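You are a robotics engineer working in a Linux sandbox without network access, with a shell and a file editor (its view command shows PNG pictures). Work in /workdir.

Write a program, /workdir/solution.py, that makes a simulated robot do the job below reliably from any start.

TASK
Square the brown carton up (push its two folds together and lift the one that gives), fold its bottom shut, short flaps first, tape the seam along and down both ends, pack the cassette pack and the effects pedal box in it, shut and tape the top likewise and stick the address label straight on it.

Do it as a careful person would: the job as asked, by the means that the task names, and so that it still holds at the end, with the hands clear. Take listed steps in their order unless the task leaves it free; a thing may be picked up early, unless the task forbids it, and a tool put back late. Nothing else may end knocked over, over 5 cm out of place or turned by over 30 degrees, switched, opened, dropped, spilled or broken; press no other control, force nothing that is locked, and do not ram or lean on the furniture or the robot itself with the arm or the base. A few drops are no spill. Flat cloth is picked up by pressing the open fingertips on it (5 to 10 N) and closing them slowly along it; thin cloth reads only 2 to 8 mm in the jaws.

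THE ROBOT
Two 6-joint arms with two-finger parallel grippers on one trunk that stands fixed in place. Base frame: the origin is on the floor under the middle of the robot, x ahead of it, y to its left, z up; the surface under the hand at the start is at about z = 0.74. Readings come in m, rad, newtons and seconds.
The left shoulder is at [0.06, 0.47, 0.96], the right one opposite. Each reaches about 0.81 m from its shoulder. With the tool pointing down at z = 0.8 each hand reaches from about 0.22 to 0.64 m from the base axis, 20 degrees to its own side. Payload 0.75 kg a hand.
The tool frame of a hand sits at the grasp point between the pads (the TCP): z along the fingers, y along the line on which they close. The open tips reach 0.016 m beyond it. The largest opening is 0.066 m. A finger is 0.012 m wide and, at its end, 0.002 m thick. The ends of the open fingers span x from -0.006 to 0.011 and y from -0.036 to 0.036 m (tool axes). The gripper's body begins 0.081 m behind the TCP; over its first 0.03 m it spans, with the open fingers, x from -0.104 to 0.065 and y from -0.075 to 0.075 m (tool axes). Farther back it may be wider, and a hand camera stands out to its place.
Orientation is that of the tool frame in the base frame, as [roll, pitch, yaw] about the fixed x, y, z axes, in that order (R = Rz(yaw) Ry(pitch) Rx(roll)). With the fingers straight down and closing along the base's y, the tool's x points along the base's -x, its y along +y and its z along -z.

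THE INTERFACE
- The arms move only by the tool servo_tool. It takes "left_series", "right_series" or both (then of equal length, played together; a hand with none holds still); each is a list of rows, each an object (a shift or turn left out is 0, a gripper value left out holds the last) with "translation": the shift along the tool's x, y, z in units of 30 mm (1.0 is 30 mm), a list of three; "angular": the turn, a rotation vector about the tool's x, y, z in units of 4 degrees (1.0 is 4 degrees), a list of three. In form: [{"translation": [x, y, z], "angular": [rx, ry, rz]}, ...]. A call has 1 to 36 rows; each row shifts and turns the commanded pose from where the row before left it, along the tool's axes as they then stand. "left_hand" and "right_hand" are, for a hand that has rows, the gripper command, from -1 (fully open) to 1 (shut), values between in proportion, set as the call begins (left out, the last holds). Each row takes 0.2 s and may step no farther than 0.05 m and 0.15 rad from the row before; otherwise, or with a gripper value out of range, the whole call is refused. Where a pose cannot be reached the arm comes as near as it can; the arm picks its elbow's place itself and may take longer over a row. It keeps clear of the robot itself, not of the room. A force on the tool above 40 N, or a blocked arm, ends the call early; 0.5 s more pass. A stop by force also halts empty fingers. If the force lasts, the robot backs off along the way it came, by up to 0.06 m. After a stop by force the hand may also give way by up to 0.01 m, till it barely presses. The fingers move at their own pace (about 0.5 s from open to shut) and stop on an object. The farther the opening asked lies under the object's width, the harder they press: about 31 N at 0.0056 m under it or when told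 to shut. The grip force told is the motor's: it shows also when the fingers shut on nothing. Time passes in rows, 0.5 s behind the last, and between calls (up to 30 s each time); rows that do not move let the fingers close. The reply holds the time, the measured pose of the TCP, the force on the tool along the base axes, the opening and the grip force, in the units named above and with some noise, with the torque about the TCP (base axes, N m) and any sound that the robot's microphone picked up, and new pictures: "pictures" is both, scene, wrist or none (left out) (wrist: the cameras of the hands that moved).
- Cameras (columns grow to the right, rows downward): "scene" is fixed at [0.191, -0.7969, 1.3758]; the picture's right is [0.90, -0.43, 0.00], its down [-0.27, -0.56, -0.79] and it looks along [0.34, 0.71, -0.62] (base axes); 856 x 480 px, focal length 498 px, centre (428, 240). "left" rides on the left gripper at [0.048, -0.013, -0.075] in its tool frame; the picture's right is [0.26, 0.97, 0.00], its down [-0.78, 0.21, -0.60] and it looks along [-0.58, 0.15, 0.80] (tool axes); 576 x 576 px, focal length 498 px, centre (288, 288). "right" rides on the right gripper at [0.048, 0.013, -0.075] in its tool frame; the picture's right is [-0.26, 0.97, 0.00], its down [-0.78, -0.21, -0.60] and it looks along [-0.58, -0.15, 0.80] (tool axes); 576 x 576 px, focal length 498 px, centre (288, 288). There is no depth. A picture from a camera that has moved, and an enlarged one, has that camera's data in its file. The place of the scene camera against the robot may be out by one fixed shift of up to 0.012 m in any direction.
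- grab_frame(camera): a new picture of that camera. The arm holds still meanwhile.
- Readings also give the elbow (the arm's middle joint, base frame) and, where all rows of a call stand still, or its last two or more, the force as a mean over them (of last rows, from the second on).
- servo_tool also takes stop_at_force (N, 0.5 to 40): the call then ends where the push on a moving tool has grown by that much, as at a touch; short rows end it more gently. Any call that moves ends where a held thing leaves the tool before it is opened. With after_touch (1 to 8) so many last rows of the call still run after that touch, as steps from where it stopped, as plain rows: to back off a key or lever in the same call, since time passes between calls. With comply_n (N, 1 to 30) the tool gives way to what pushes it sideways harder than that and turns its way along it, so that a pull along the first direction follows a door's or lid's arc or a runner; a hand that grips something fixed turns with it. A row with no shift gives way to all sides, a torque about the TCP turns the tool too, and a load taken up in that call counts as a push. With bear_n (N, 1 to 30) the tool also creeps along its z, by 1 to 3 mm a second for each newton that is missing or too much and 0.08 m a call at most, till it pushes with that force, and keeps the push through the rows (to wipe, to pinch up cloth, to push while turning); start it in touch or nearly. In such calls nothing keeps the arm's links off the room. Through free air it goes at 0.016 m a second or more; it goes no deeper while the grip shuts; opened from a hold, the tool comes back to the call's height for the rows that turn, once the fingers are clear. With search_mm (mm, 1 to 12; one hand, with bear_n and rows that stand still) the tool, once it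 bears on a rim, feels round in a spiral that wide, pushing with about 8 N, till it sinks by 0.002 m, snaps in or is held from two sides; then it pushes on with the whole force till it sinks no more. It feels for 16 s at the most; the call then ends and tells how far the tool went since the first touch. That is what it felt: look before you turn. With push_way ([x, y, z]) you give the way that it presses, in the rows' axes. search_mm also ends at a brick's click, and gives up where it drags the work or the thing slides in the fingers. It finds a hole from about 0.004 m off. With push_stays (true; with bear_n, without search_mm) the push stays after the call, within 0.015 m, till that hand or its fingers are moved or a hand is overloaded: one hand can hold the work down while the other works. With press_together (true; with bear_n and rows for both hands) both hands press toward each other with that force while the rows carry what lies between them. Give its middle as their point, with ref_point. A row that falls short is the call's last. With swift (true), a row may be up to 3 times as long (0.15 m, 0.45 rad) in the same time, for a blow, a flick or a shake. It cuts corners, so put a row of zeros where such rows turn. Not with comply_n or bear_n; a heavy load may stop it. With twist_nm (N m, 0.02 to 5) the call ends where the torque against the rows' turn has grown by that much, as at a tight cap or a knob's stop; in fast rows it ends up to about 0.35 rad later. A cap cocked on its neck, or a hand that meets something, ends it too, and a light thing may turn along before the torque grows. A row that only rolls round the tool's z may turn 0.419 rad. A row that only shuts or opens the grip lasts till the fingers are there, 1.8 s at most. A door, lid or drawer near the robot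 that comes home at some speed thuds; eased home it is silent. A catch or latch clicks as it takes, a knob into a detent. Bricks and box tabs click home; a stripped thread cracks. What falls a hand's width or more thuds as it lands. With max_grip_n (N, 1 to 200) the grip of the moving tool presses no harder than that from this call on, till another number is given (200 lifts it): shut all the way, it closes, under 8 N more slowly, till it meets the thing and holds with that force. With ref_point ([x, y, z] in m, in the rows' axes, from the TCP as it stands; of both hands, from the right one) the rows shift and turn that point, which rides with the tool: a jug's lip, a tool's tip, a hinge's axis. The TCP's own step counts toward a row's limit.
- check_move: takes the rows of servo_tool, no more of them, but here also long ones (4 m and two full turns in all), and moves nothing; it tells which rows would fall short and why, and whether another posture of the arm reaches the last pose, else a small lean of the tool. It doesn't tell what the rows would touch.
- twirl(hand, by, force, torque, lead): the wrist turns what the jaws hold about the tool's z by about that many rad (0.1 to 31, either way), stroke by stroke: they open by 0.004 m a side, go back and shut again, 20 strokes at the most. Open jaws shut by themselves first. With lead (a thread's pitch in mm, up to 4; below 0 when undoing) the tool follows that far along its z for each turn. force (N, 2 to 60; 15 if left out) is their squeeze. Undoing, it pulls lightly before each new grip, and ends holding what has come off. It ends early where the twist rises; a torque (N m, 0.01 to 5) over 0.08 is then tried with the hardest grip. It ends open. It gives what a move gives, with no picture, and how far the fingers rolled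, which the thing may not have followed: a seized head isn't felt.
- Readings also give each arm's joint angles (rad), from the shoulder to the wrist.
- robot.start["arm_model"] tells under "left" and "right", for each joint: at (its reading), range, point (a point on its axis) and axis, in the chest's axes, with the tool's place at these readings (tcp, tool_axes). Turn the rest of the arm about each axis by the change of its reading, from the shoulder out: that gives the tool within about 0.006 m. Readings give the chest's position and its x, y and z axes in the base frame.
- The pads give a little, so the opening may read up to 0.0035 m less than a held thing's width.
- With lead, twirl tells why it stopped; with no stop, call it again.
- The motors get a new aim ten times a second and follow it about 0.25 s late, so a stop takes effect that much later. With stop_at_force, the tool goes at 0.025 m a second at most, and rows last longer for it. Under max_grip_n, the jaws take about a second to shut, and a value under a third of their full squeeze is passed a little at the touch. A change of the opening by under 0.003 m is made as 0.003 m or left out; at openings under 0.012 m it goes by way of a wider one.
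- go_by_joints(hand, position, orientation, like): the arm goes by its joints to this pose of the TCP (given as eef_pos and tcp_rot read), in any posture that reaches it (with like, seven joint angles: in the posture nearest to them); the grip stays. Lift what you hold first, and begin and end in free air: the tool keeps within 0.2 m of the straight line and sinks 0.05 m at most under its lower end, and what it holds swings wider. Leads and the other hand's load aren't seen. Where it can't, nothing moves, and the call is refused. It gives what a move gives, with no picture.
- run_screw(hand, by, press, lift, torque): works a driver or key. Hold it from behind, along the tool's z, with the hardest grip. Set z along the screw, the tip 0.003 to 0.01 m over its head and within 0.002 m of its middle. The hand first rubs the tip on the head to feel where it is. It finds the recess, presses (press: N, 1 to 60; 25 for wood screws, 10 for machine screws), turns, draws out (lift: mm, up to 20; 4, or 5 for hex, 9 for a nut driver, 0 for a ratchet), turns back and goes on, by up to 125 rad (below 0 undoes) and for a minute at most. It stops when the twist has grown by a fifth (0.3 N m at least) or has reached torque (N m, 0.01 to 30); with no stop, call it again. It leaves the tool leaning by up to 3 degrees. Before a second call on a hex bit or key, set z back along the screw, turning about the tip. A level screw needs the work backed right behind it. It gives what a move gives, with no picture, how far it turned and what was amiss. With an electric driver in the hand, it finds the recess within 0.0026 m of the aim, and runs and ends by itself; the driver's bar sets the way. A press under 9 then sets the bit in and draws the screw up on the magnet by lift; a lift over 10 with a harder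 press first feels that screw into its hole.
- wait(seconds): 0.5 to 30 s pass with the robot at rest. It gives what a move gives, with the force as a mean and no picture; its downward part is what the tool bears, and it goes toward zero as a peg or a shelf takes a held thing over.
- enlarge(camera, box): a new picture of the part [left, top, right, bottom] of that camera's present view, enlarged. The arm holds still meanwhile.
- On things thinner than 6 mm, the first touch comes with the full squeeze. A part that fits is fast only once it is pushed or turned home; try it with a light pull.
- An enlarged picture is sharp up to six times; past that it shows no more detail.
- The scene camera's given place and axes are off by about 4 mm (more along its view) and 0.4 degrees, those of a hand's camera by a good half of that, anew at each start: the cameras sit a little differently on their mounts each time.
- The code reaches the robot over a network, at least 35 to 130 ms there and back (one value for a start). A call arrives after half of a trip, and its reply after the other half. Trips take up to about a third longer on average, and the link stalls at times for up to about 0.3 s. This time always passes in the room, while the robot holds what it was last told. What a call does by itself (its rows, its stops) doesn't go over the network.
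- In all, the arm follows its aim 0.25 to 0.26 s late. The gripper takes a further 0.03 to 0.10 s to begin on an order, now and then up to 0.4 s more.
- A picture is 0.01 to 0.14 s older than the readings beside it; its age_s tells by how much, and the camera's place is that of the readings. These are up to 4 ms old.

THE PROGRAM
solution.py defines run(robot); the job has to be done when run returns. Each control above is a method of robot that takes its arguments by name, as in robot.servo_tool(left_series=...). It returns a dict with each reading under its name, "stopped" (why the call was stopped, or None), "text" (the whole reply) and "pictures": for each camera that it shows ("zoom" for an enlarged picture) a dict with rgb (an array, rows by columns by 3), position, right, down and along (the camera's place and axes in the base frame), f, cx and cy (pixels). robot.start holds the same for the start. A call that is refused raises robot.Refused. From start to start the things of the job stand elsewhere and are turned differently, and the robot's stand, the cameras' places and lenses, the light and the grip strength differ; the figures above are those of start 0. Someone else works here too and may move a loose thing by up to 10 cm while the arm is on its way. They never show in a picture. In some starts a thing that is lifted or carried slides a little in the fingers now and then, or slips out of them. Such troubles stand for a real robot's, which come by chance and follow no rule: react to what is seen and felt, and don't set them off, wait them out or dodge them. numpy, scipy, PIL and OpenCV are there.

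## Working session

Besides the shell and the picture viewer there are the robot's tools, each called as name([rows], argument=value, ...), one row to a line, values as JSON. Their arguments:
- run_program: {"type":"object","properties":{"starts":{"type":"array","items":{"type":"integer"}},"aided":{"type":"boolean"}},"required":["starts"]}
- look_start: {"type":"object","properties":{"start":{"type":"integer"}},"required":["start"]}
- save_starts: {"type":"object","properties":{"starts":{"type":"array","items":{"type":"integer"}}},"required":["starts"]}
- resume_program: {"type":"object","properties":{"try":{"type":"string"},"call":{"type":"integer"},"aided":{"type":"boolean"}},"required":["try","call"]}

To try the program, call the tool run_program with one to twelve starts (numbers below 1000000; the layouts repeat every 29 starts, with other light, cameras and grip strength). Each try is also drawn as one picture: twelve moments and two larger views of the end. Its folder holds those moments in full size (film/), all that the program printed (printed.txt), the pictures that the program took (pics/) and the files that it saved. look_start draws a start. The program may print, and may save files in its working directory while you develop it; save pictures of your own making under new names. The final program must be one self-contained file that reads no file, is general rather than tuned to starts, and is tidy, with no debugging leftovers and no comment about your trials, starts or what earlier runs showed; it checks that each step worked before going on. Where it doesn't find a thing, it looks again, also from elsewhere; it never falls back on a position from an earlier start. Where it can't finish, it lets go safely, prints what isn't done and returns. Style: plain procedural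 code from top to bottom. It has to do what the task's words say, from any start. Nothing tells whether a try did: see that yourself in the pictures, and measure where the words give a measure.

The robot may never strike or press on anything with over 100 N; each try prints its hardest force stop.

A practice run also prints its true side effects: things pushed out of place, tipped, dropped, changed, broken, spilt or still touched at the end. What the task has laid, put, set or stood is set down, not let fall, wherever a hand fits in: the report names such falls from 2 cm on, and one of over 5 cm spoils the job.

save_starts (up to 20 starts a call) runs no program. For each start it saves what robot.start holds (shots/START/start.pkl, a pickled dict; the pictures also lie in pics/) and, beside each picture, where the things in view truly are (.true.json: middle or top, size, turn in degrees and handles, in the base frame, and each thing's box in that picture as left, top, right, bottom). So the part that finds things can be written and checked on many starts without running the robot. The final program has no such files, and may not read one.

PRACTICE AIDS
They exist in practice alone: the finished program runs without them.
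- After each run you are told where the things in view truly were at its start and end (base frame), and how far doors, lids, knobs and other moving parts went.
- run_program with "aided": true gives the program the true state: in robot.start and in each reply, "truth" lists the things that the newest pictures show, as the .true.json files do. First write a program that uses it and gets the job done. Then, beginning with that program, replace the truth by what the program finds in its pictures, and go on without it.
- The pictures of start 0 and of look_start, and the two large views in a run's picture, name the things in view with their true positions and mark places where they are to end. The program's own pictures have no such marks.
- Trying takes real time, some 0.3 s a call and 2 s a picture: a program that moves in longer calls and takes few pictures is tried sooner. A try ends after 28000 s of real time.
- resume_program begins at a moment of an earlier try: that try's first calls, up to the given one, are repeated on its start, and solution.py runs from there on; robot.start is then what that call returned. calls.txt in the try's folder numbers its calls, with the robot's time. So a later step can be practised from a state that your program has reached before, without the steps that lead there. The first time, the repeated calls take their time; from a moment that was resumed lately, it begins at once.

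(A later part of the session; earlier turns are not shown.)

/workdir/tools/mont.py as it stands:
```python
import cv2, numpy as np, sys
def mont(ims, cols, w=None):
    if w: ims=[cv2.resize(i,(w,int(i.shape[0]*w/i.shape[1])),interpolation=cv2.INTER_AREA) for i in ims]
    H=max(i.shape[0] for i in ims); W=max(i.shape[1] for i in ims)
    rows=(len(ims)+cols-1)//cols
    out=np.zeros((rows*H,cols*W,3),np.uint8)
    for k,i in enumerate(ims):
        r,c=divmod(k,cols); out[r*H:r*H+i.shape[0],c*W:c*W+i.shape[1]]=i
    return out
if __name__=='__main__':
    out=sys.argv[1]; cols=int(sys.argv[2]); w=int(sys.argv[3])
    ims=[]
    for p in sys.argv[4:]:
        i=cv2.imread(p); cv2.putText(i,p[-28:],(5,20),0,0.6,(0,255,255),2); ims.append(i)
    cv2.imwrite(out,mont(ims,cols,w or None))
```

View /workdir/view/a.png

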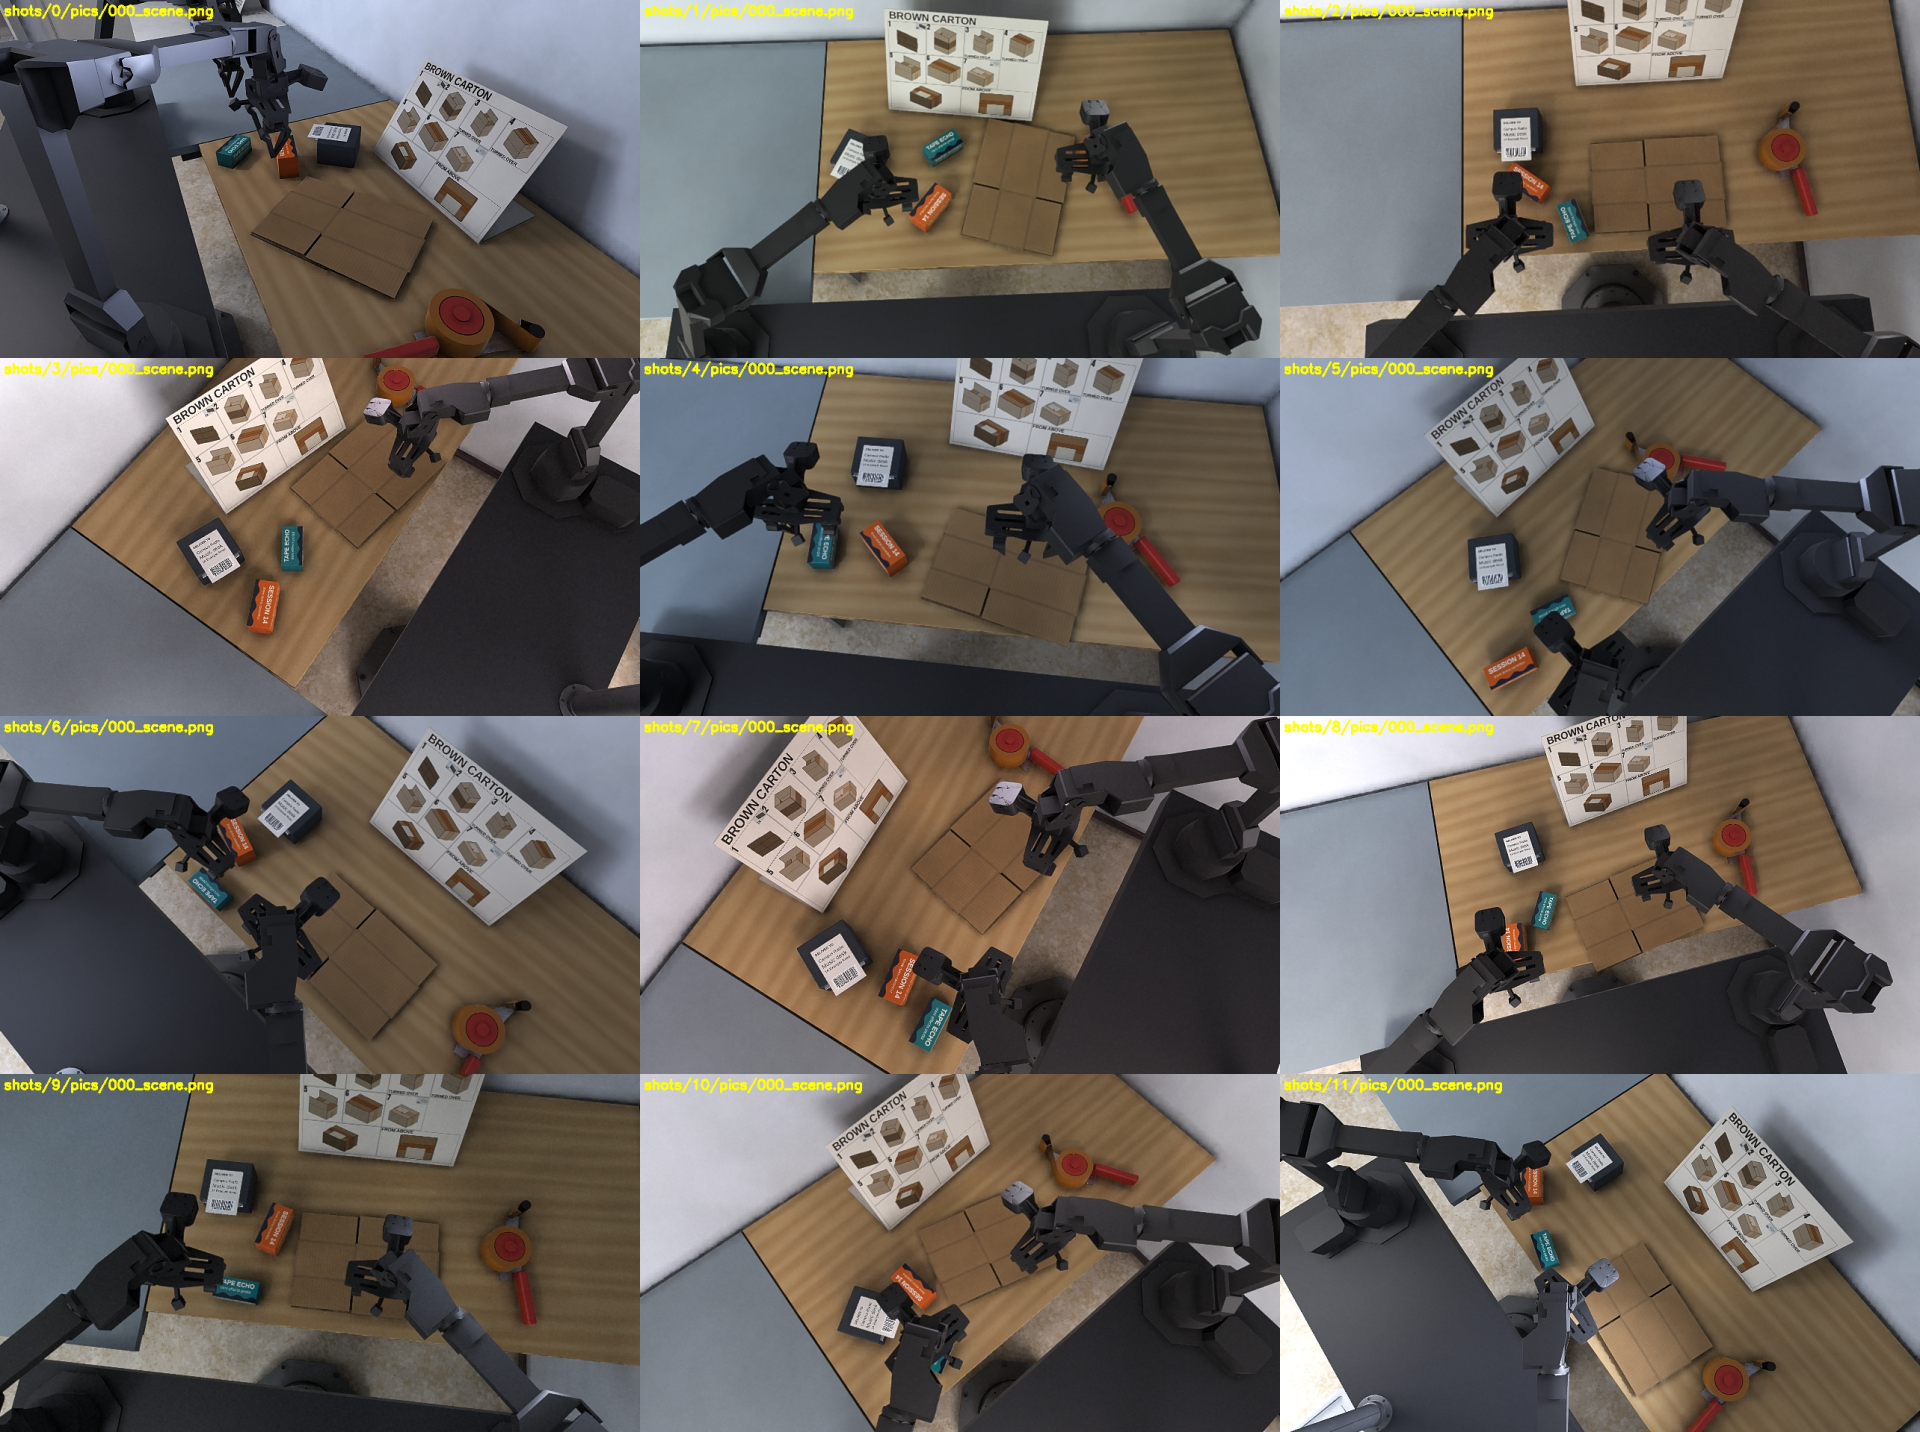

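```bash
cd /workdir; cat > solution.py <<'E'
import numpy as np, cv2
def run(robot):
    print([m for m in dir(robot) if not m.startswith('_')])
    print(robot.start.get('truth'))
    for box in ([330,10,440,85],[440,10,550,85],[330,70,440,160],[430,70,550,165],[325,5,550,165]):
        r=robot.enlarge(camera='scene',box=box)
        print(r['text'], r['pictures']['zoom']['rgb'].shape)
E
```

```text
(no output)
```

run_program(starts=[1], aided=true)

```text
start 1: the program ran to its end; ended at 0 s after 5 calls; force stops 0; side effects: none; picture: runs/004_start1/film.png
truly, at the start (base frame, m): brown carton middle [0.415, -0.232, 0.742], turned -16.0 degrees; cassette pack middle [0.419, -0.006, 0.775], turned 141.0 degrees; brown carton inside top [0.403, -0.275, 0.818], turned -16.0 degrees; effects pedal box middle [0.598, -0.044, 0.764], turned -58.0 degrees; address label middle [0.543, 0.196, 0.815], turned -116.0 degrees; brown carton left bottom flap middle [0.363, -0.306, 0.748], turned to 0.0 degrees (shut 90.0, open 0.0); brown carton front bottom flap middle [0.391, -0.318, 0.742], turned to 0.0 degrees (shut 90.0, open 0.0); brown carton left wall middle [0.386, -0.224, 0.748], turned to 2.0 degrees (shut 90.0, open 0.0); label feeder middle [0.566, 0.185, 0.777], turned -116.0 degrees; brown carton left top flap middle [0.41, -0.142, 0.748], turned to 0.0 degrees (shut 90.0, open 0.0); brown carton back bottom flap middle [0.535, -0.359, 0.751], turned to 0.0 degrees (shut 90.0, open 0.0); brown carton front top flap middle [0.44, -0.147, 0.742], turned to 0.0 degrees (shut 90.0, open 0.0); brown carton back wall middle [0.559, -0.274, 0.751], turned to 178.0 degrees (shut 90.0, open 0.0); red tape gun middle [0.531, -0.491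, 0.769], turned 15.0 degrees; brown carton back top flap middle [0.584, -0.188, 0.751], turned to 0.0 degrees (shut 90.0, open 0.0)
truly, at the end (base frame, m): brown carton middle [0.415, -0.232, 0.742], turned -16.0 degrees; cassette pack middle [0.419, -0.006, 0.775], turned 141.0 degrees; brown carton inside top [0.403, -0.275, 0.818], turned -16.0 degrees; effects pedal box middle [0.598, -0.044, 0.764], turned -58.0 degrees; address label middle [0.543, 0.196, 0.815], turned -116.0 degrees; brown carton left bottom flap middle [0.363, -0.306, 0.748], turned to 0.0 degrees (shut 90.0, open 0.0); brown carton front bottom flap middle [0.391, -0.318, 0.742], turned to 0.0 degrees (shut 90.0, open 0.0); brown carton left wall middle [0.386, -0.224, 0.748], turned to 2.0 degrees (shut 90.0, open 0.0); label feeder middle [0.566, 0.185, 0.777], turned -116.0 degrees; brown carton left top flap middle [0.41, -0.142, 0.748], turned to 0.0 degrees (shut 90.0, open 0.0); brown carton back bottom flap middle [0.535, -0.359, 0.751], turned to 0.0 degrees (shut 90.0, open 0.0); brown carton front top flap middle [0.44, -0.147, 0.742], turned to 0.0 degrees (shut 90.0, open 0.0); brown carton back wall middle [0.559, -0.274, 0.751], turned to 178.0 degrees (shut 90.0, open 0.0); red tape gun middle [0.531, -0.491, 0.769], turned 15.0 degrees; brown carton back top flap middle [0.584, -0.188, 0.751], turned to 0.0 degrees (shut 90.0, open 0.0)
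truly, parts that move: brown carton left bottom flap turns from 90 (shut) to 0 (open) degrees: 0 at the start, 0 to 0 on the way, 0 at the end; brown carton front bottom flap turns from 90 (shut) to 0 (open) degrees: 0 at the start, 0 to 0 on the way, 0 at the end; brown carton left wall turns from 90 (shut) to 0 (open) degrees: 2 at the start, 2 to 2 on the way, 2 at the end; brown carton left top flap turns from 90 (shut) to 0 (open) degrees: 0 at the start, 0 to 0 on the way, 0 at the end; brown carton back bottom flap turns from 90 (shut) to 0 (open) degrees: 0 at the start, 0 to 0 on the way, 0 at the end; brown carton front top flap turns from 90 (shut) to 0 (open) degrees: 0 at the start, 0 to 0 on the way, 0 at the end; brown carton back wall turns from 90 (shut) to 0 (open) degrees: 178 at the start, 178 to 178 on the way, 178 at the end; brown carton back top flap turns from 90 (shut) to 0 (open) degrees: 0 at the start, 0 to 0 on the way, 0 at the end
, 'centre': [0.543, 0.196, 0.815], 'size': [0.076, 0.114, 0.0], 'yaw': -116.0, 'tilt': 0, 'foot_top_z': [0.814, 0.816]}, {'name': 'brown carton left bottom flap', 'centre': [0.363, -0.306, 0.748], 'handles': [[0.378, -0.341, 0.749]], 'moves': 'turns', 'axis': [0.96, -0.28, 0.03], 'pivot': [0.374, -0.269, 0.748], 'now': 0.0, 'shut_open': [90.0, 0.0]}, {'name': 'brown carton front bottom flap', 'centre': [0.391, -0.318, 0.742], 'handles': [[0.35, -0.337, 0.742]], 'moves': 'turns', 'axis': [-0.96, 0.28, 0.0], 'pivot': [0.401, -0.281, 0.742], 'now': 0.0, 'shut_open': [90.0, 0.0]}, {'name': 'brown carton left wall', 'centre': [0.386, -0.224, 0.748], 'moves': 'turns', 'axis': [-0.28, -0.96, 0.0], 'pivot': [0.459, -0.245, 0.749], 'now': 2.0, 'shut_open': [90.0, 0.0]}, {'name': 'label feeder', 'centre': [0.566, 0.185, 0.777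], 'size': [0.12, 0.118, 0.075], 'yaw': -116.0, 'tilt': 0, 'foot_top_z': [0.74, 0.815]}, {'name': 'brown carton left top flap', 'centre': [0.41, -0.142, 0.748], 'handles': [[0.418, -0.114, 0.748]], 'moves': 'turns', 'axis': [-0.96, 0.28, -0.03], 'pivot': [0.399, -0.179, 0.748], 'now': 0.0, 'shut_open': [90.0, 0.0]}, {'name': 'brown carton back bottom flap', 'centre': [0.535, -0.359, 0.751], 'handles': [[0.56, -0.397, 0.751]], 'moves': 'turns', 'axis': [0.96, -0.28, 0.0], 'pivot': [0.546, -0.322, 0.751], 'now': 0.0, 'shut_open': [90.0, 0.0]}, {'name': 'brown carton front top flap', 'centre': [0.44, -0.147, 0.742], 'handles': [[0.448, -0.118, 0.742]], 'moves': 'turns', 'axis': [0.96, -0.28, 0.0], 'pivot': [0.429, -0.184, 0.742], 'now': 0.0, 'shut_open': [90.0, 0.0]}, {'name': 'brown carton back wall', 'centre': [0.559, -0.274, 0.751], 'moves': 'turns', 'axis': [-0.28, -0.96, 0.0], 'pivot': [0.66, -0.302, 0.749], 'now': 178.0, 'shut_open': [90.0, 0.0]}, {'name': 'red tape gun', 'centre': [0.531, -0.491, 0.769], 'size': [0.307, 0.125, 0.058], 'yaw': 15.0, 'tilt': 0, 'foot_top_z': [0.74, 0.798], 'handles': [[0.445, -0.533, 0.769]]}, {'name': 'brown carton back top flap', 'centre': [0.584, -0.188, 0.751], 'handles': [[0.592, -0.16, 0.751]], 'moves': 'turns', 'axis': [-0.96, 0.28, 0.0], 'pivot': [0.573, -0.225, 0.751], 'now': 0.0, 'shut_open': [90.0, 0.0]}]
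6.40 times; it has an f, cx and cy of its own (480, 856, 3)
6.40 times; it has an f, cx and cy of its own (480, 856, 3)
5.33 times; it has an f, cx and cy of its own (480, 856, 3)
5.05 times; it has an f, cx and cy of its own (480, 856, 3)
3.00 times; it has an f, cx and cy of its own (480, 856, 3)
```

```bash
cd /workdir; ls -R runs/004_start1; head -c 600 runs/004_start1/printed.txt; cat runs/004_start1/calls.txt; python3 tools/mont.py view/a.png 2 0 runs/004_start1/pics/00[1-4]_zoom.png
```

```text
runs/004_start1:
calls.txt
film
film.png
pics
printed.txt
solution.py

runs/004_start1/film:
00_0s.png
01_0s.png
02_0s.png
03_0s.png
04_0s.png
05_0s.png
06_0s.png
07_0s.png
08_0s.png
09_0s.png
10_0s.png
11_0s.png

runs/004_start1/pics:
000_left.json
000_left.png
000_right.json
000_right.png
000_scene.json
000_scene.png
001_zoom.json
001_zoom.png
002_zoom.json
002_zoom.png
003_zoom.json
003_zoom.png
004_zoom.json
004_zoom.png
005_zoom.json
005_zoom.png
['Refused', 'start']
[{'name': 'brown carton', 'centre': [0.415, -0.232, 0.742], 'size': [0.21, 0.101, 0.004], 'yaw': -16.0, 'tilt': 0, 'foot_top_z': [0.74, 0.743]}, {'name': 'cassette pack', 'centre': [0.419, -0.006, 0.775], 'size': [0.112, 0.054, 0.07], 'yaw': 141.0, 'tilt': 0, 'foot_top_z': [0.74, 0.81]}, {'name': 'brown carton inside', 'top': [0.403, -0.275, 0.818], 'size': [0.198, 0.138], 'yaw': -16.0}, {'name': 'effects pedal box', 'centre': [0.598, -0.044, 0.764], 'size': [0.105, 0.052, 0.048], 'yaw': -58.0, 'tilt': 0, 'foot_top_z': [0.74, 0.788]}, {'name': 'address label', 'centre': [01 0.1 s enlarge
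2 0.1 s enlarge
3 0.2 s enlarge
4 0.2 s enlarge
5 0.3 s enlarge
```

View /workdir/view/a.png

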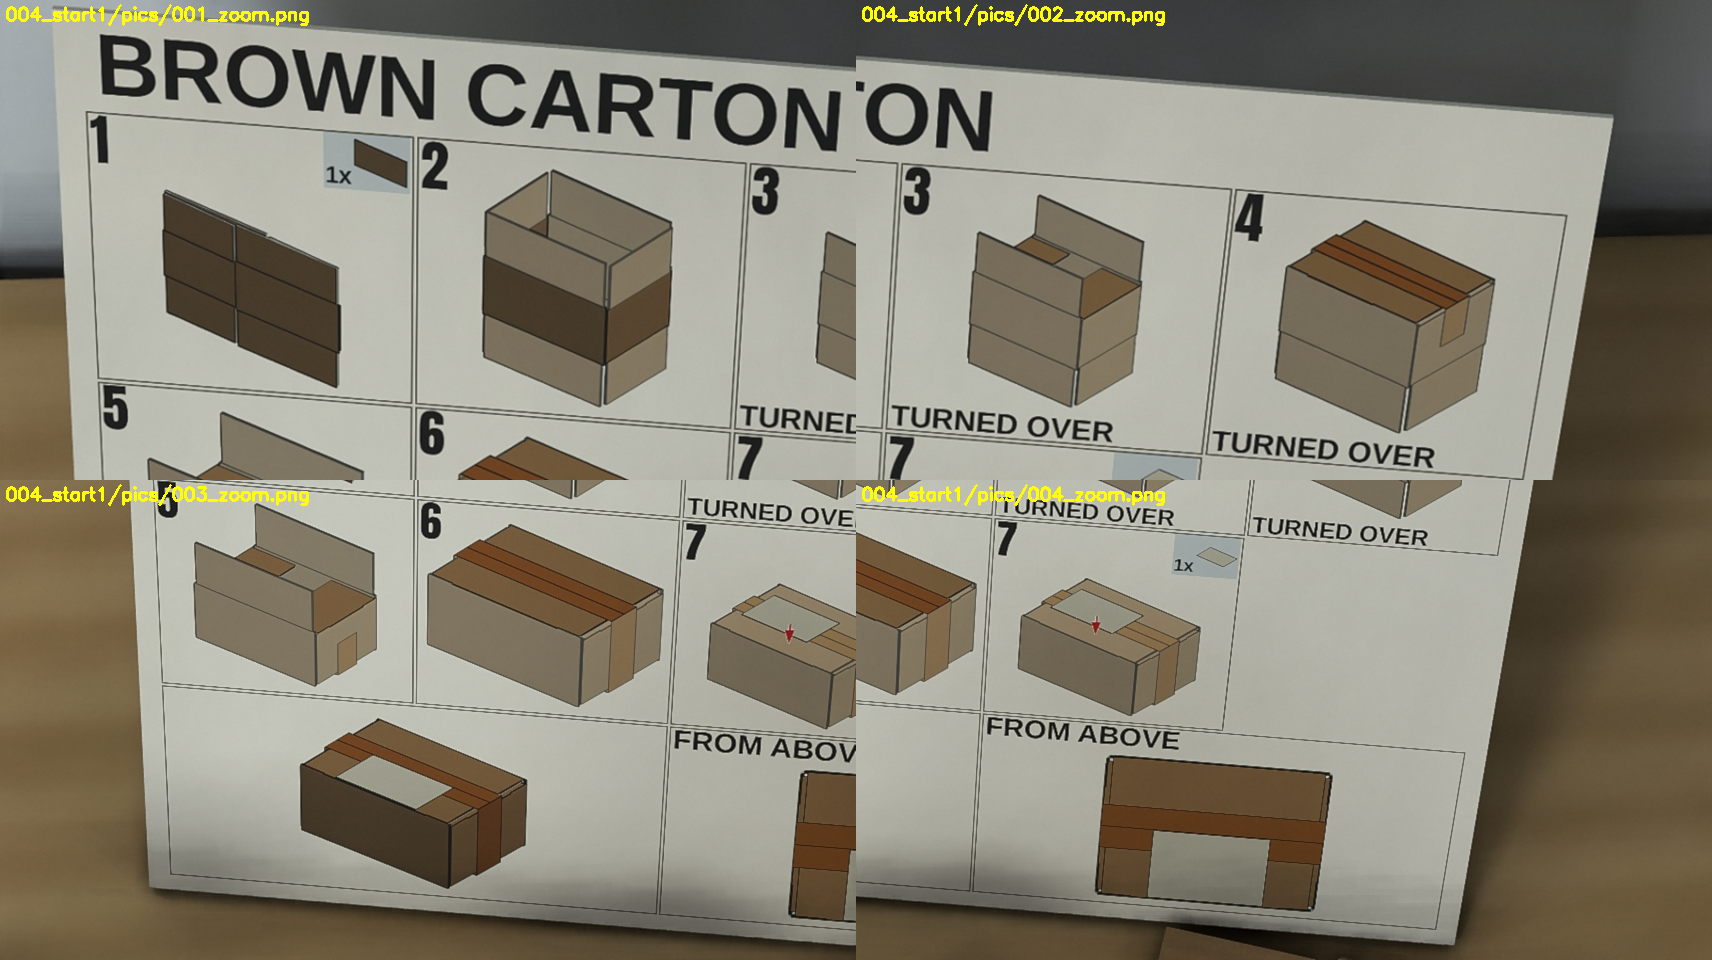

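```bash
cd /workdir; mkdir -p src exp; cat > src/base0.py <<'E'
import numpy as np, cv2, json, pickle
from scipy.spatial.transform import Rotation as Rot
np.set_printoptions(precision=4, suppress=True, linewidth=200)
A=lambda *a: np.array(a[0] if len(a)==1 else a, float)
def unit(v):
    v=np.asarray(v,float); return v/np.linalg.norm(v)
def rv(v): return Rot.from_rotvec(v).as_matrix()
def vr(R): return Rot.from_matrix(R).as_rotvec()
def Rz(a): return rv([0,0,a])
def frame(z,x):
    z=unit(z); x=unit(np.asarray(x,float)-z*np.dot(x,z)); return np.column_stack([x,np.cross(z,x),z])
def meas(r,h): return A(r[h+'_eef_pos']), Rot.from_euler('xyz',r[h+'_tcp_rot']).as_matrix()
class S: pass
def init(robot):
    S.robot=robot; S.r=robot.start; S.n=0
    S.cmd={h:meas(S.r,h) for h in ('left','right')}
def rows_to(p,R,path):
    rows=[]
    for p2,R2 in path:
        rows.append({'translation':[float(x) for x in R.T@(p2-p)/0.03],'angular':[float(x) for x in vr(R.T@R2)/np.radians(4)]})
        p,R=p2,R2
    return rows
def line(p,R,p2,R2,step=0.03,turn=0.12,n=None):
    w=vr(R.T@R2)
    n=n or max(1,int(np.ceil(max(np.linalg.norm(p2-p)/step,np.linalg.norm(w)/turn))))
    return [(p+(p2-p)*k/n,R@rv(w*k/n)) for k in range(1,n+1)]
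def show(tag=''):
    r=S.r
    for h in ('left','right'):
        p,R=meas(r,h); pc,Rc=S.cmd[h]
        print(tag,h,'p',p,'err',p-pc,np.degrees(vr(R@Rc.T)).round(1),'F',r[h+'_contact_force'],'w',r[h+'_width'],'stop',r['stopped'])
def move(h,p2,R2=None,grip=None,step=0.03,turn=0.12,**kw):
    p,R=S.cmd[h]
    if R2 is None: R2=R
    path=line(p,R,A(p2),R2,step,turn)
    for i in range(0,len(path),36):
        a={h+'_series':rows_to(*S.cmd[h],path[i:i+36])}
        if grip is not None: a[h+'_hand']=grip
        S.r=S.robot.servo_tool(**a,**kw); S.cmd[h]=path[i:i+36][-1]
    return S.r
def truth(r): return {t['name']:t for t in r.get('truth',[])}
E
cat > exp/e1.py <<'E'
def run(robot):
    init(robot)
    T=truth(robot.start); g=T['red tape gun']; c=A(g['centre']); a=np.radians(g['yaw']); u=A(np.cos(a),np.sin(a),0); v=A(-u[1],u[0],0)
    print(g)
    down=frame([0,0,-1],[-1,0,0])
    r=move('right',c+A(-0.07,0,0.27),down,pictures='both'); show('a'); print(r['text'])
    for k in range(3):
        r=robot.servo_tool(right_series=[{}]); S.r=r; show('still')
    r=move('right',c+A(-0.0,0.0,0.15),frame([-0.3,0,-1],[-1,0,0]),pictures='wrist'); show('b')
    r=move('right',c+A(0.12,0.0,0.10),frame([-0.5,0,-1],[-1,0,0]),pictures='wrist'); show('c')
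    r=move('right',c+A(0.05,0.0,0.25),down); show('c')
    r=move('right',c+A(0.05,-0.15,0.08),frame([0,0.5,-1],[0,-1,0]),pictures='wrist'); show('d')
    r=move('right',c+A(0.05,0.0,0.25),down); show('c')
    r=move('right',c+A(0.05,0.15,0.08),frame([0,-0.5,-1],[0,1,0]),pictures='wrist'); show('d')
    r=move('right',c+A(0.0,0.0,0.3),down); show('c')
    r=move('right',A(0.25,-0.7,1.1),down); show('c')
    r=move('left',A(0.25,0.5,1.1),down,pictures='scene'); show('c')
    cam=r['pictures']['scene']
    for n,wd in (('red tape gun',90),('label feeder',50)):
        d=A(T[n]['centre'])-cam['position']; z=d@cam['along']; x=cam['cx']+cam['f']*(d@cam['right'])/z; y=cam['cy']+cam['f']*(d@cam['down'])/z
        robot.enlarge(camera='scene',box=[int(x-wd),int(y-wd),int(x+wd),int(y+wd)])
E
cat src/base0.py exp/e1.py > solution.py
```

```text
(no output)
```

run_program(starts=[9], aided=true)

```text
start 9: the program ran to its end; ended at 30 s after 15 calls; force stops 0; side effects: none; picture: runs/005_start9/film.png
truly, at the start (base frame, m): brown carton middle [0.49, -0.055, 0.742], turned -90.0 degrees; cassette pack middle [0.548, 0.108, 0.775], turned 164.0 degrees; brown carton inside top [0.445, -0.055, 0.818], turned -90.0 degrees; effects pedal box middle [0.387, 0.18, 0.764], turned -94.0 degrees; address label middle [0.62, 0.24, 0.815], turned -90.0 degrees; brown carton back bottom flap middle [0.401, -0.205, 0.751], turned to 0.0 degrees (shut 90.0, open 0.0); brown carton front bottom flap middle [0.401, -0.055, 0.742], turned to 0.0 degrees (shut 90.0, open 0.0); brown carton back wall middle [0.49, -0.205, 0.751], turned to 178.0 degrees (shut 90.0, open 0.0); brown carton left bottom flap middle [0.405, -0.025, 0.748], turned to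 0.0 degrees (shut 90.0, open 0.0); brown carton left wall middle [0.49, -0.025, 0.748], turned to 2.0 degrees (shut 90.0, open 0.0); brown carton back top flap middle [0.579, -0.205, 0.751], turned to 0.0 degrees (shut 90.0, open 0.0); brown carton front top flap middle [0.579, -0.055, 0.742], turned to 0.0 degrees (shut 90.0, open 0.0); brown carton left top flap middle [0.575, -0.025, 0.748], turned to 0.0 degrees (shut 90.0, open 0.0); label feeder middle [0.646, 0.24, 0.777], turned -90.0 degrees; red tape gun middle [0.529, -0.486, 0.769], turned 10.0 degrees
truly, at the end (base frame, m): brown carton middle [0.49, -0.055, 0.742], turned -90.0 degrees; cassette pack middle [0.548, 0.108, 0.775], turned 164.0 degrees; brown carton inside top [0.445, -0.055, 0.818], turned -90.0 degrees; effects pedal box middle [0.387, 0.18, 0.764], turned -94.0 degrees; address label middle [0.62, 0.24, 0.815], turned -90.0 degrees
truly, parts that move: brown carton back bottom flap turns from 90 (shut) to 0 (open) degrees: 0 at the start, 0 to 0 on the way, 0 at the end; brown carton front bottom flap turns from 90 (shut) to 0 (open) degrees: 0 at the start, 0 to 0 on the way, 0 at the end; brown carton back wall turns from 90 (shut) to 0 (open) degrees: 178 at the start, 178 to 178 on the way, 178 at the end; brown carton left bottom flap turns from 90 (shut) to 0 (open) degrees: 0 at the start, 0 to 0 on the way, 0 at the end; brown carton left wall turns from 90 (shut) to 0 (open) degrees: 2 at the start, 2 to 2 on the way, 2 at the end; brown carton back top flap turns from 90 (shut) to 0 (open) degrees: 0 at the start, 0 to 0 on the way, 0 at the end; brown carton front top flap turns from 90 (shut) to 0 (open) degrees: 0 at the start, 0 to 0 on the way, 0 at the end;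 brown carton left top flap turns from 90 (shut) to 0 (open) degrees: 0 at the start, 0 to 0 on the way, 0 at the end
 0.] F [1.1, 0.0, 0.4] w 0.066 stop None
still right p [ 0.4573 -0.4868  1.038 ] err [-0.0017 -0.0008 -0.001 ] [ 0.7 -0.2 -0.2] F [-4.7, -0.5, -2.0] w 0.066 stop None
still left p [0.3637 0.2063 1.0511] err [-0.0001  0.0001 -0.0003] [0. 0. 0.] F [1.1, -1.3, 0.5] w 0.066 stop None
still right p [ 0.4574 -0.4869  1.0381] err [-0.0016 -0.0009 -0.0009] [ 0.7 -0.2 -0.2] F [-4.2, 0.2, -2.5] w 0.066 stop None
b left p [0.3636 0.2064 1.0511] err [-0.0002  0.0002 -0.0003] [0. 0. 0.] F [1.3, -1.4, 1.2] w 0.066 stop None
b right p [ 0.5271 -0.4843  0.9207] err [-0.0019  0.0017  0.0017] [ 1.  -0.3 -0.1] F [-8.7, -0.3, -2.2] w 0.066 stop None
c left p [0.3636 0.2063 1.051 ] err [-0.0002  0.0001 -0.0004] [0. 0. 0.] F [1.5, -0.5, 1.3] w 0.066 stop None
c right p [ 0.5819 -0.485   0.9001] err [-0.0671  0.001   0.0311] [ 1.  -6.2 -0.1] F [-0.8, 0.3, 1.5] w 0.066 stop None
c left p [0.3635 0.2063 1.0509] err [-0.0003  0.0001 -0.0005] [0. 0. 0.] F [0.8, -0.8, 0.3] w 0.066 stop None
c right p [ 0.4993 -0.4843  1.0291] err [-0.0797  0.0017  0.0101] [ 1.  -4.1  0. ] F [6.8, -0.6, 1.4] w 0.066 stop None
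d left p [0.3635 0.2063 1.0506] err [-0.0003  0.0001 -0.0008] [0. 0. 0.] F [0.3, -0.3, 1.8] w 0.066 stop None
d right p [ 0.5118 -0.6304  0.8685] err [-0.0672  0.0056  0.0195] [ 1.1 -5.5 -0.4] F [-5.8, 3.7, -0.4] w 0.066 stop None
c left p [0.3635 0.2063 1.0506] err [-0.0003  0.0001 -0.0008] [0. 0. 0.] F [1.3, 0.7, 0.9] w 0.066 stop None
c right p [ 0.4969 -0.4862  1.0296] err [-0.0821 -0.0002  0.0106] [ 1.2 -4.6 -0.2] F [-1.9, -0.3, -3.1] w 0.066 stop None
d left p [0.3635 0.2063 1.0506] err [-0.0003  0.0001 -0.0008] [0. 0. 0.] F [0.1, 0.2, 0.4] w 0.066 stop None
d right p [ 0.5116 -0.3348  0.8734] err [-0.0674  0.0012  0.0244] [ 0.9 -5.8  0.2] F [-6.4, -2.9, 0.1] w 0.066 stop None
c left p [0.3635 0.2063 1.0506] err [-0.0003  0.0001 -0.0008] [-0.  -0.1  0. ] F [1.1, 0.1, 0.7] w 0.066 stop None
c right p [ 0.4426 -0.4851  1.0728] err [-0.0864  0.0009  0.0038] [ 0.9 -4.3 -0.2] F [-0.3, 0.2, -2.5] w 0.066 stop None
c left p [0.3635 0.2063 1.0507] err [-0.0003  0.0001 -0.0007] [-0.  -0.1  0. ] F [-0.6, -0.4, 0.8] w 0.066 stop None
c right p [ 0.1626 -0.6973  1.0797] err [-0.0874  0.0027 -0.0203] [ 1.3 -6.4  0.1] F [-0.9, 3.2, -3.5] w 0.066 stop None
c left p [0.2533 0.5003 1.0985] err [ 0.0033  0.0003 -0.0015] [-0.5 -0.   0. ] F [4.6, 0.0, 2.5] w 0.066 stop None
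c right p [ 0.1615 -0.6985  1.0804] err [-0.0885  0.0015 -0.0196] [ 1.3 -6.4 -0.1] F [-0.8, 2.4, -2.6] w 0.066 stop None
```

```bash
cd /workdir; head -50 runs/005_start9/printed.txt; ls runs/005_start9/pics; python3 tools/mont.py view/a.png 3 0 $(ls runs/005_start9/pics/0*right.png | tail -5)
```

```text
{'name': 'red tape gun', 'centre': [0.529, -0.486, 0.769], 'size': [0.307, 0.125, 0.058], 'yaw': 10.0, 'tilt': 0, 'foot_top_z': [0.74, 0.798], 'handles': [[0.44, -0.519, 0.769]]}
a left p [0.3637 0.2063 1.0512] err [-0.0001  0.0001 -0.0002] [0. 0. 0.] F [1.8, -0.7, 0.3] w 0.066 stop None
a right p [ 0.4568 -0.4857  1.0372] err [-0.0022  0.0003 -0.0018] [ 0.7 -0.1 -0.2] F [-5.1, -0.3, -1.8] w 0.066 stop None
time_s: 3.0
left_eef_pos: [0.3637, 0.2063, 1.0512]
left_tcp_rot: [3.133, -0.01, 3.14]
left_contact_force: [1.8, -0.7, 0.3]
left_torque: [0.07, 0.08, -0.05]
left_width: 0.066
left_gripper_force: 0.0
left_joint angles: [0.716, 0.155, 0.0, 1.405, 0.0, 1.597, 0.712]
left_elbow: [0.139, 0.4011, 1.2469]
right_eef_pos: [0.4568, -0.4857, 1.0372]
right_tcp_rot: [3.129, 0.002, 3.138]
right_contact_force: [-5.1, -0.3, -1.8]
right_torque: [0.03, -0.1, -0.02]
right_width: 0.066
right_gripper_force: 0.1
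right_joint angles: [-0.045, 0.127, 0.0, 1.485, 0.012, 1.527, -0.044]
right_elbow: [0.1571, -0.474, 1.25]
right joints allow a turn about the tool's z of: [2.967, -2.967]
chest position: [-0.0004, -0.0, 0.96]
chest axes: [[1.0, 0.0, 0.0], [0.0, 1.0, 0.0], [0.0, 0.0, 1.0]]
still left p [0.3637 0.2063 1.0512] err [-0.0001  0.0001 -0.0002] [0. 0. 0.] F [1.3, -0.9, 1.8] w 0.066 stop None
still right p [ 0.4572 -0.4868  1.0379] err [-0.0018 -0.0008 -0.0011] [ 0.7 -0.1 -0.2] F [-4.7, 0.1, -2.2] w 0.066 stop None
still left p [0.3637 0.2063 1.0512] err [-0.0001  0.0001 -0.0002] [0. 0. 0.] F [1.1, 0.0, 0.4] w 0.066 stop None
still right p [ 0.4573 -0.4868  1.038 ] err [-0.0017 -0.0008 -0.001 ] [ 0.7 -0.2 -0.2] F [-4.7, -0.5, -2.0] w 0.066 stop None
still left p [0.3637 0.2063 1.0511] err [-0.0001  0.0001 -0.0003] [0. 0. 0.] F [1.1, -1.3, 0.5] w 0.066 stop None
still right p [ 0.4574 -0.4869  1.0381] err [-0.0016 -0.0009 -0.0009] [ 0.7 -0.2 -0.2] F [-4.2, 0.2, -2.5] w 0.066 stop None
b left p [0.3636 0.2064 1.0511] err [-0.0002  0.0002 -0.0003] [0. 0. 0.] F [1.3, -1.4, 1.2] w 0.066 stop None
b right p [ 0.5271 -0.4843  0.9207] err [-0.0019  0.0017  0.0017] [ 1.  -0.3 -0.1] F [-8.7, -0.3, -2.2] w 0.066 stop None
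c left p [0.3636 0.2063 1.051 ] err [-0.0002  0.0001 -0.0004] [0. 0. 0.] F [1.5, -0.5, 1.3] w 0.066 stop None
c right p [ 0.5819 -0.485   0.9001] err [-0.0671  0.001   0.0311] [ 1.  -6.2 -0.1] F [-0.8, 0.3, 1.5] w 0.066 stop None
c left p [0.3635 0.2063 1.0509] err [-0.0003  0.0001 -0.0005] [0. 0. 0.] F [0.8, -0.8, 0.3] w 0.066 stop None
c right p [ 0.4993 -0.4843  1.0291] err [-0.0797  0.0017  0.0101] [ 1.  -4.1  0. ] F [6.8, -0.6, 1.4] w 0.066 stop None
d left p [0.3635 0.2063 1.0506] err [-0.0003  0.0001 -0.0008] [0. 0. 0.] F [0.3, -0.3, 1.8] w 0.066 stop None
d right p [ 0.5118 -0.6304  0.8685] err [-0.0672  0.0056  0.0195] [ 1.1 -5.5 -0.4] F [-5.8, 3.7, -0.4] w 0.066 stop None
c left p [0.3635 0.2063 1.0506] err [-0.0003  0.0001 -0.0008] [0. 0. 0.] F [1.3, 0.7, 0.9] w 0.066 stop None
c right p [ 0.4969 -0.4862  1.0296] err [-0.0821 -0.0002  0.0106] [ 1.2 -4.6 -0.2] F [-1.9, -0.3, -3.1] w 0.066 stop None
d left p [0.3635 0.2063 1.0506] err [-0.0003  0.0001 -0.0008] [0. 0. 0.] F [0.1, 0.2, 0.4] w 0.066 stop None
d right p [ 0.5116 -0.3348  0.8734] err [-0.0674  0.0012  0.0244] [ 0.9 -5.8  0.2] F [-6.4, -2.9, 0.1] w 0.066 stop None
c left p [0.3635 0.2063 1.0506] err [-0.0003  0.0001 -0.0008] [-0.  -0.1  0. ] F [1.1, 0.1, 0.7] w 0.066 stop None
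c right p [ 0.4426 -0.4851  1.0728] err [-0.0864  0.0009  0.0038] [ 0.9 -4.3 -0.2] F [-0.3, 0.2, -2.5] w 0.066 stop None
c left p [0.3635 0.2063 1.0507] err [-0.0003  0.0001 -0.0007] [-0.  -0.1  0. ] F [-0.6, -0.4, 0.8] w 0.066 stop None
c right p [ 0.1626 -0.6973  1.0797] err [-0.0874  0.0027 -0.0203] [ 1.3 -6.4  0.1] F [-0.9, 3.2, -3.5] w 0.066 stop None
c left p [0.2533 0.5003 1.0985] err [ 0.0033  0.0003 -0.0015] [-0.5 -0.   0. ] F [4.6, 0.0, 2.5] w 0.066 stop None
c right p [ 0.1615 -0.6985  1.0804] err [-0.0885  0.0015 -0.0196] [ 1.3 -6.4 -0.1] F [-0.8, 2.4, -2.6] w 0.066 stop None
000_left.json
000_left.png
000_right.json
000_right.png
000_scene.json
000_scene.png
001_right.json
001_right.png
001_scene.json
001_scene.png
005_right.json
005_right.png
006_right.json
006_right.png
009_right.json
009_right.png
012_right.json
012_right.png
017_scene.json
017_scene.png
018_zoom.json
018_zoom.png
019_zoom.json
019_zoom.png
```

View /workdir/view/a.png

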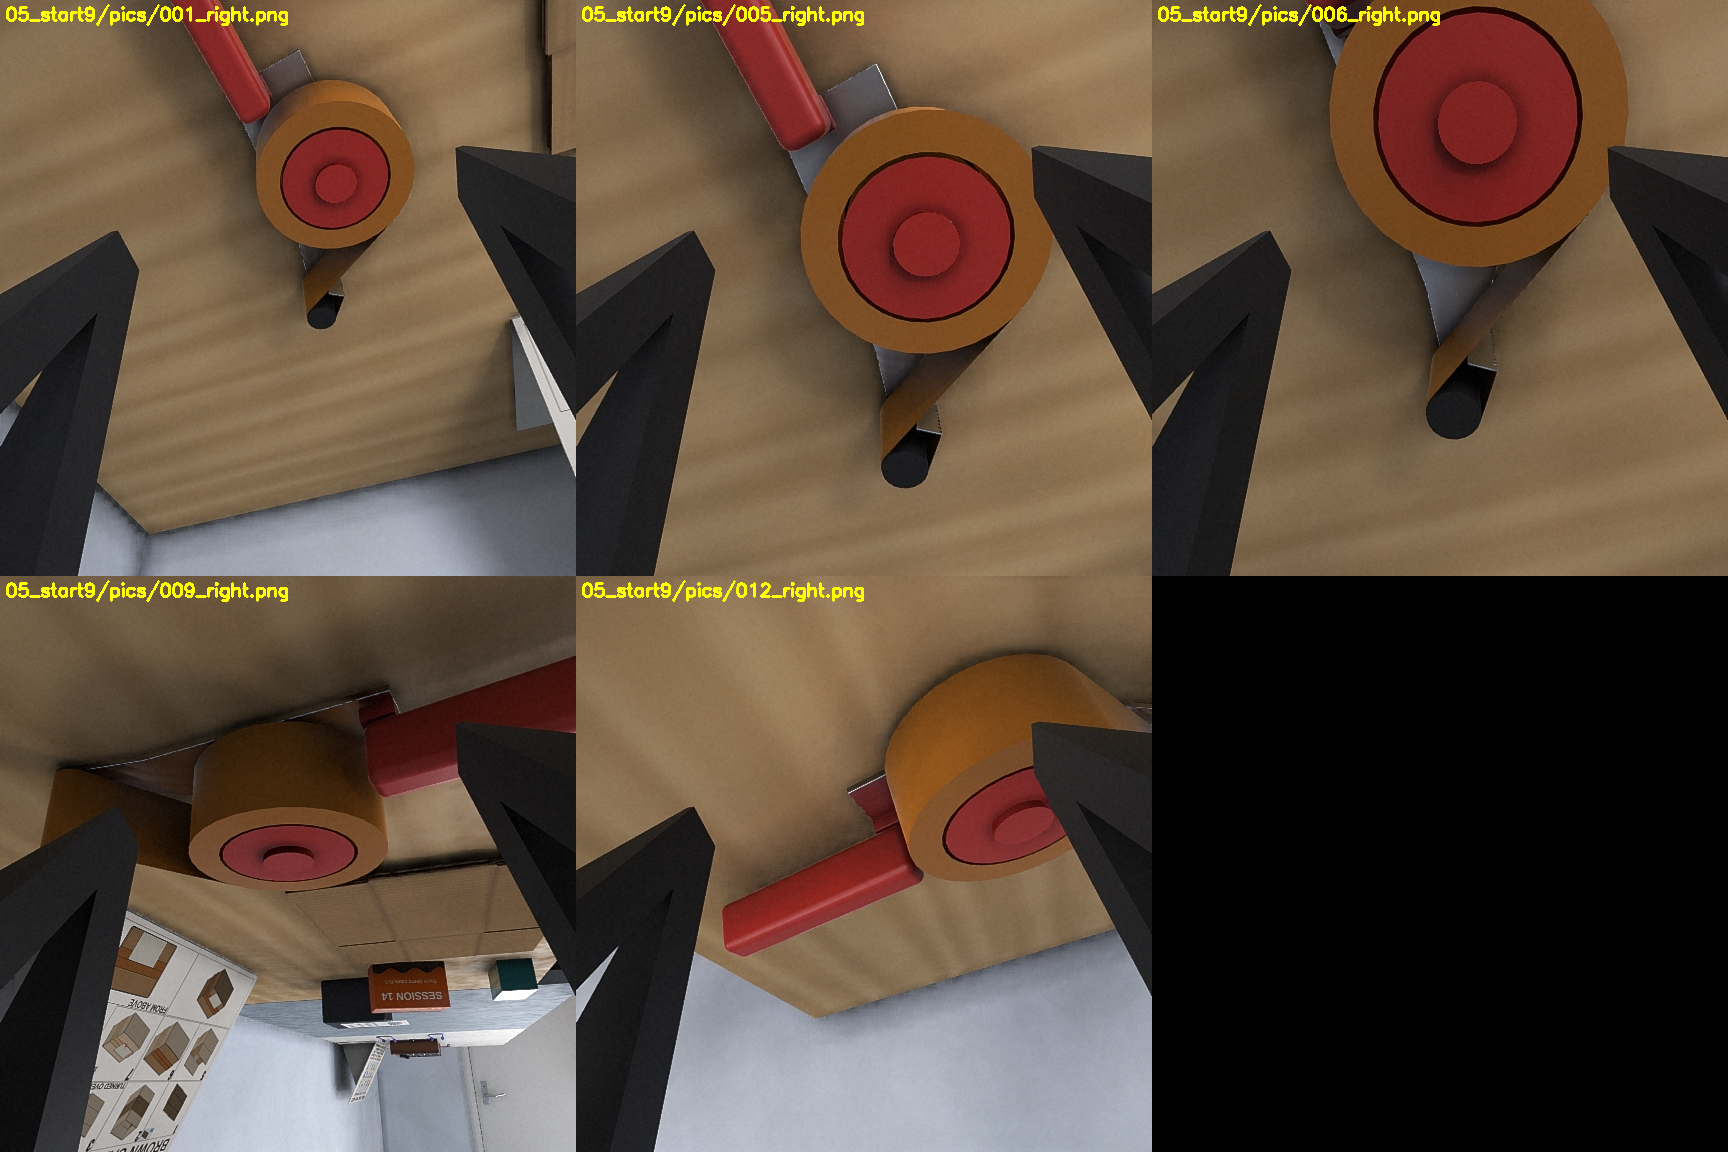

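```bash
cd /workdir; python3 tools/mont.py view/a.png 2 0 runs/005_start9/pics/017_scene.png runs/005_start9/pics/01[89]_zoom.png runs/005_start9/film/05*; cat runs/005_start9/calls.txt; cat runs/005_start9/pics/018_zoom.json
```

```text
1 3.0 s servo_tool
2 3.9 s servo_tool
3 4.6 s servo_tool
4 5.4 s servo_tool
5 7.0 s servo_tool
6 8.2 s servo_tool
7 10.2 s servo_tool
8 13.5 s servo_tool
9 17.0 s servo_tool
10 20.4 s servo_tool
11 23.8 s servo_tool
12 26.7 s servo_tool
13 29.5 s servo_tool
14 29.6 s enlarge
15 29.7 s enlarge
{"position": [0.265, -0.0371, 1.7543], "right": [0.1118, -0.9937, 0.0], "down": [-0.9649, -0.1085, -0.2392], "along": [0.2377, 0.0267, -0.971], "f": 1456.6, "cx": -257.3, "cy": 197.3, "age_s": 0.045}
```

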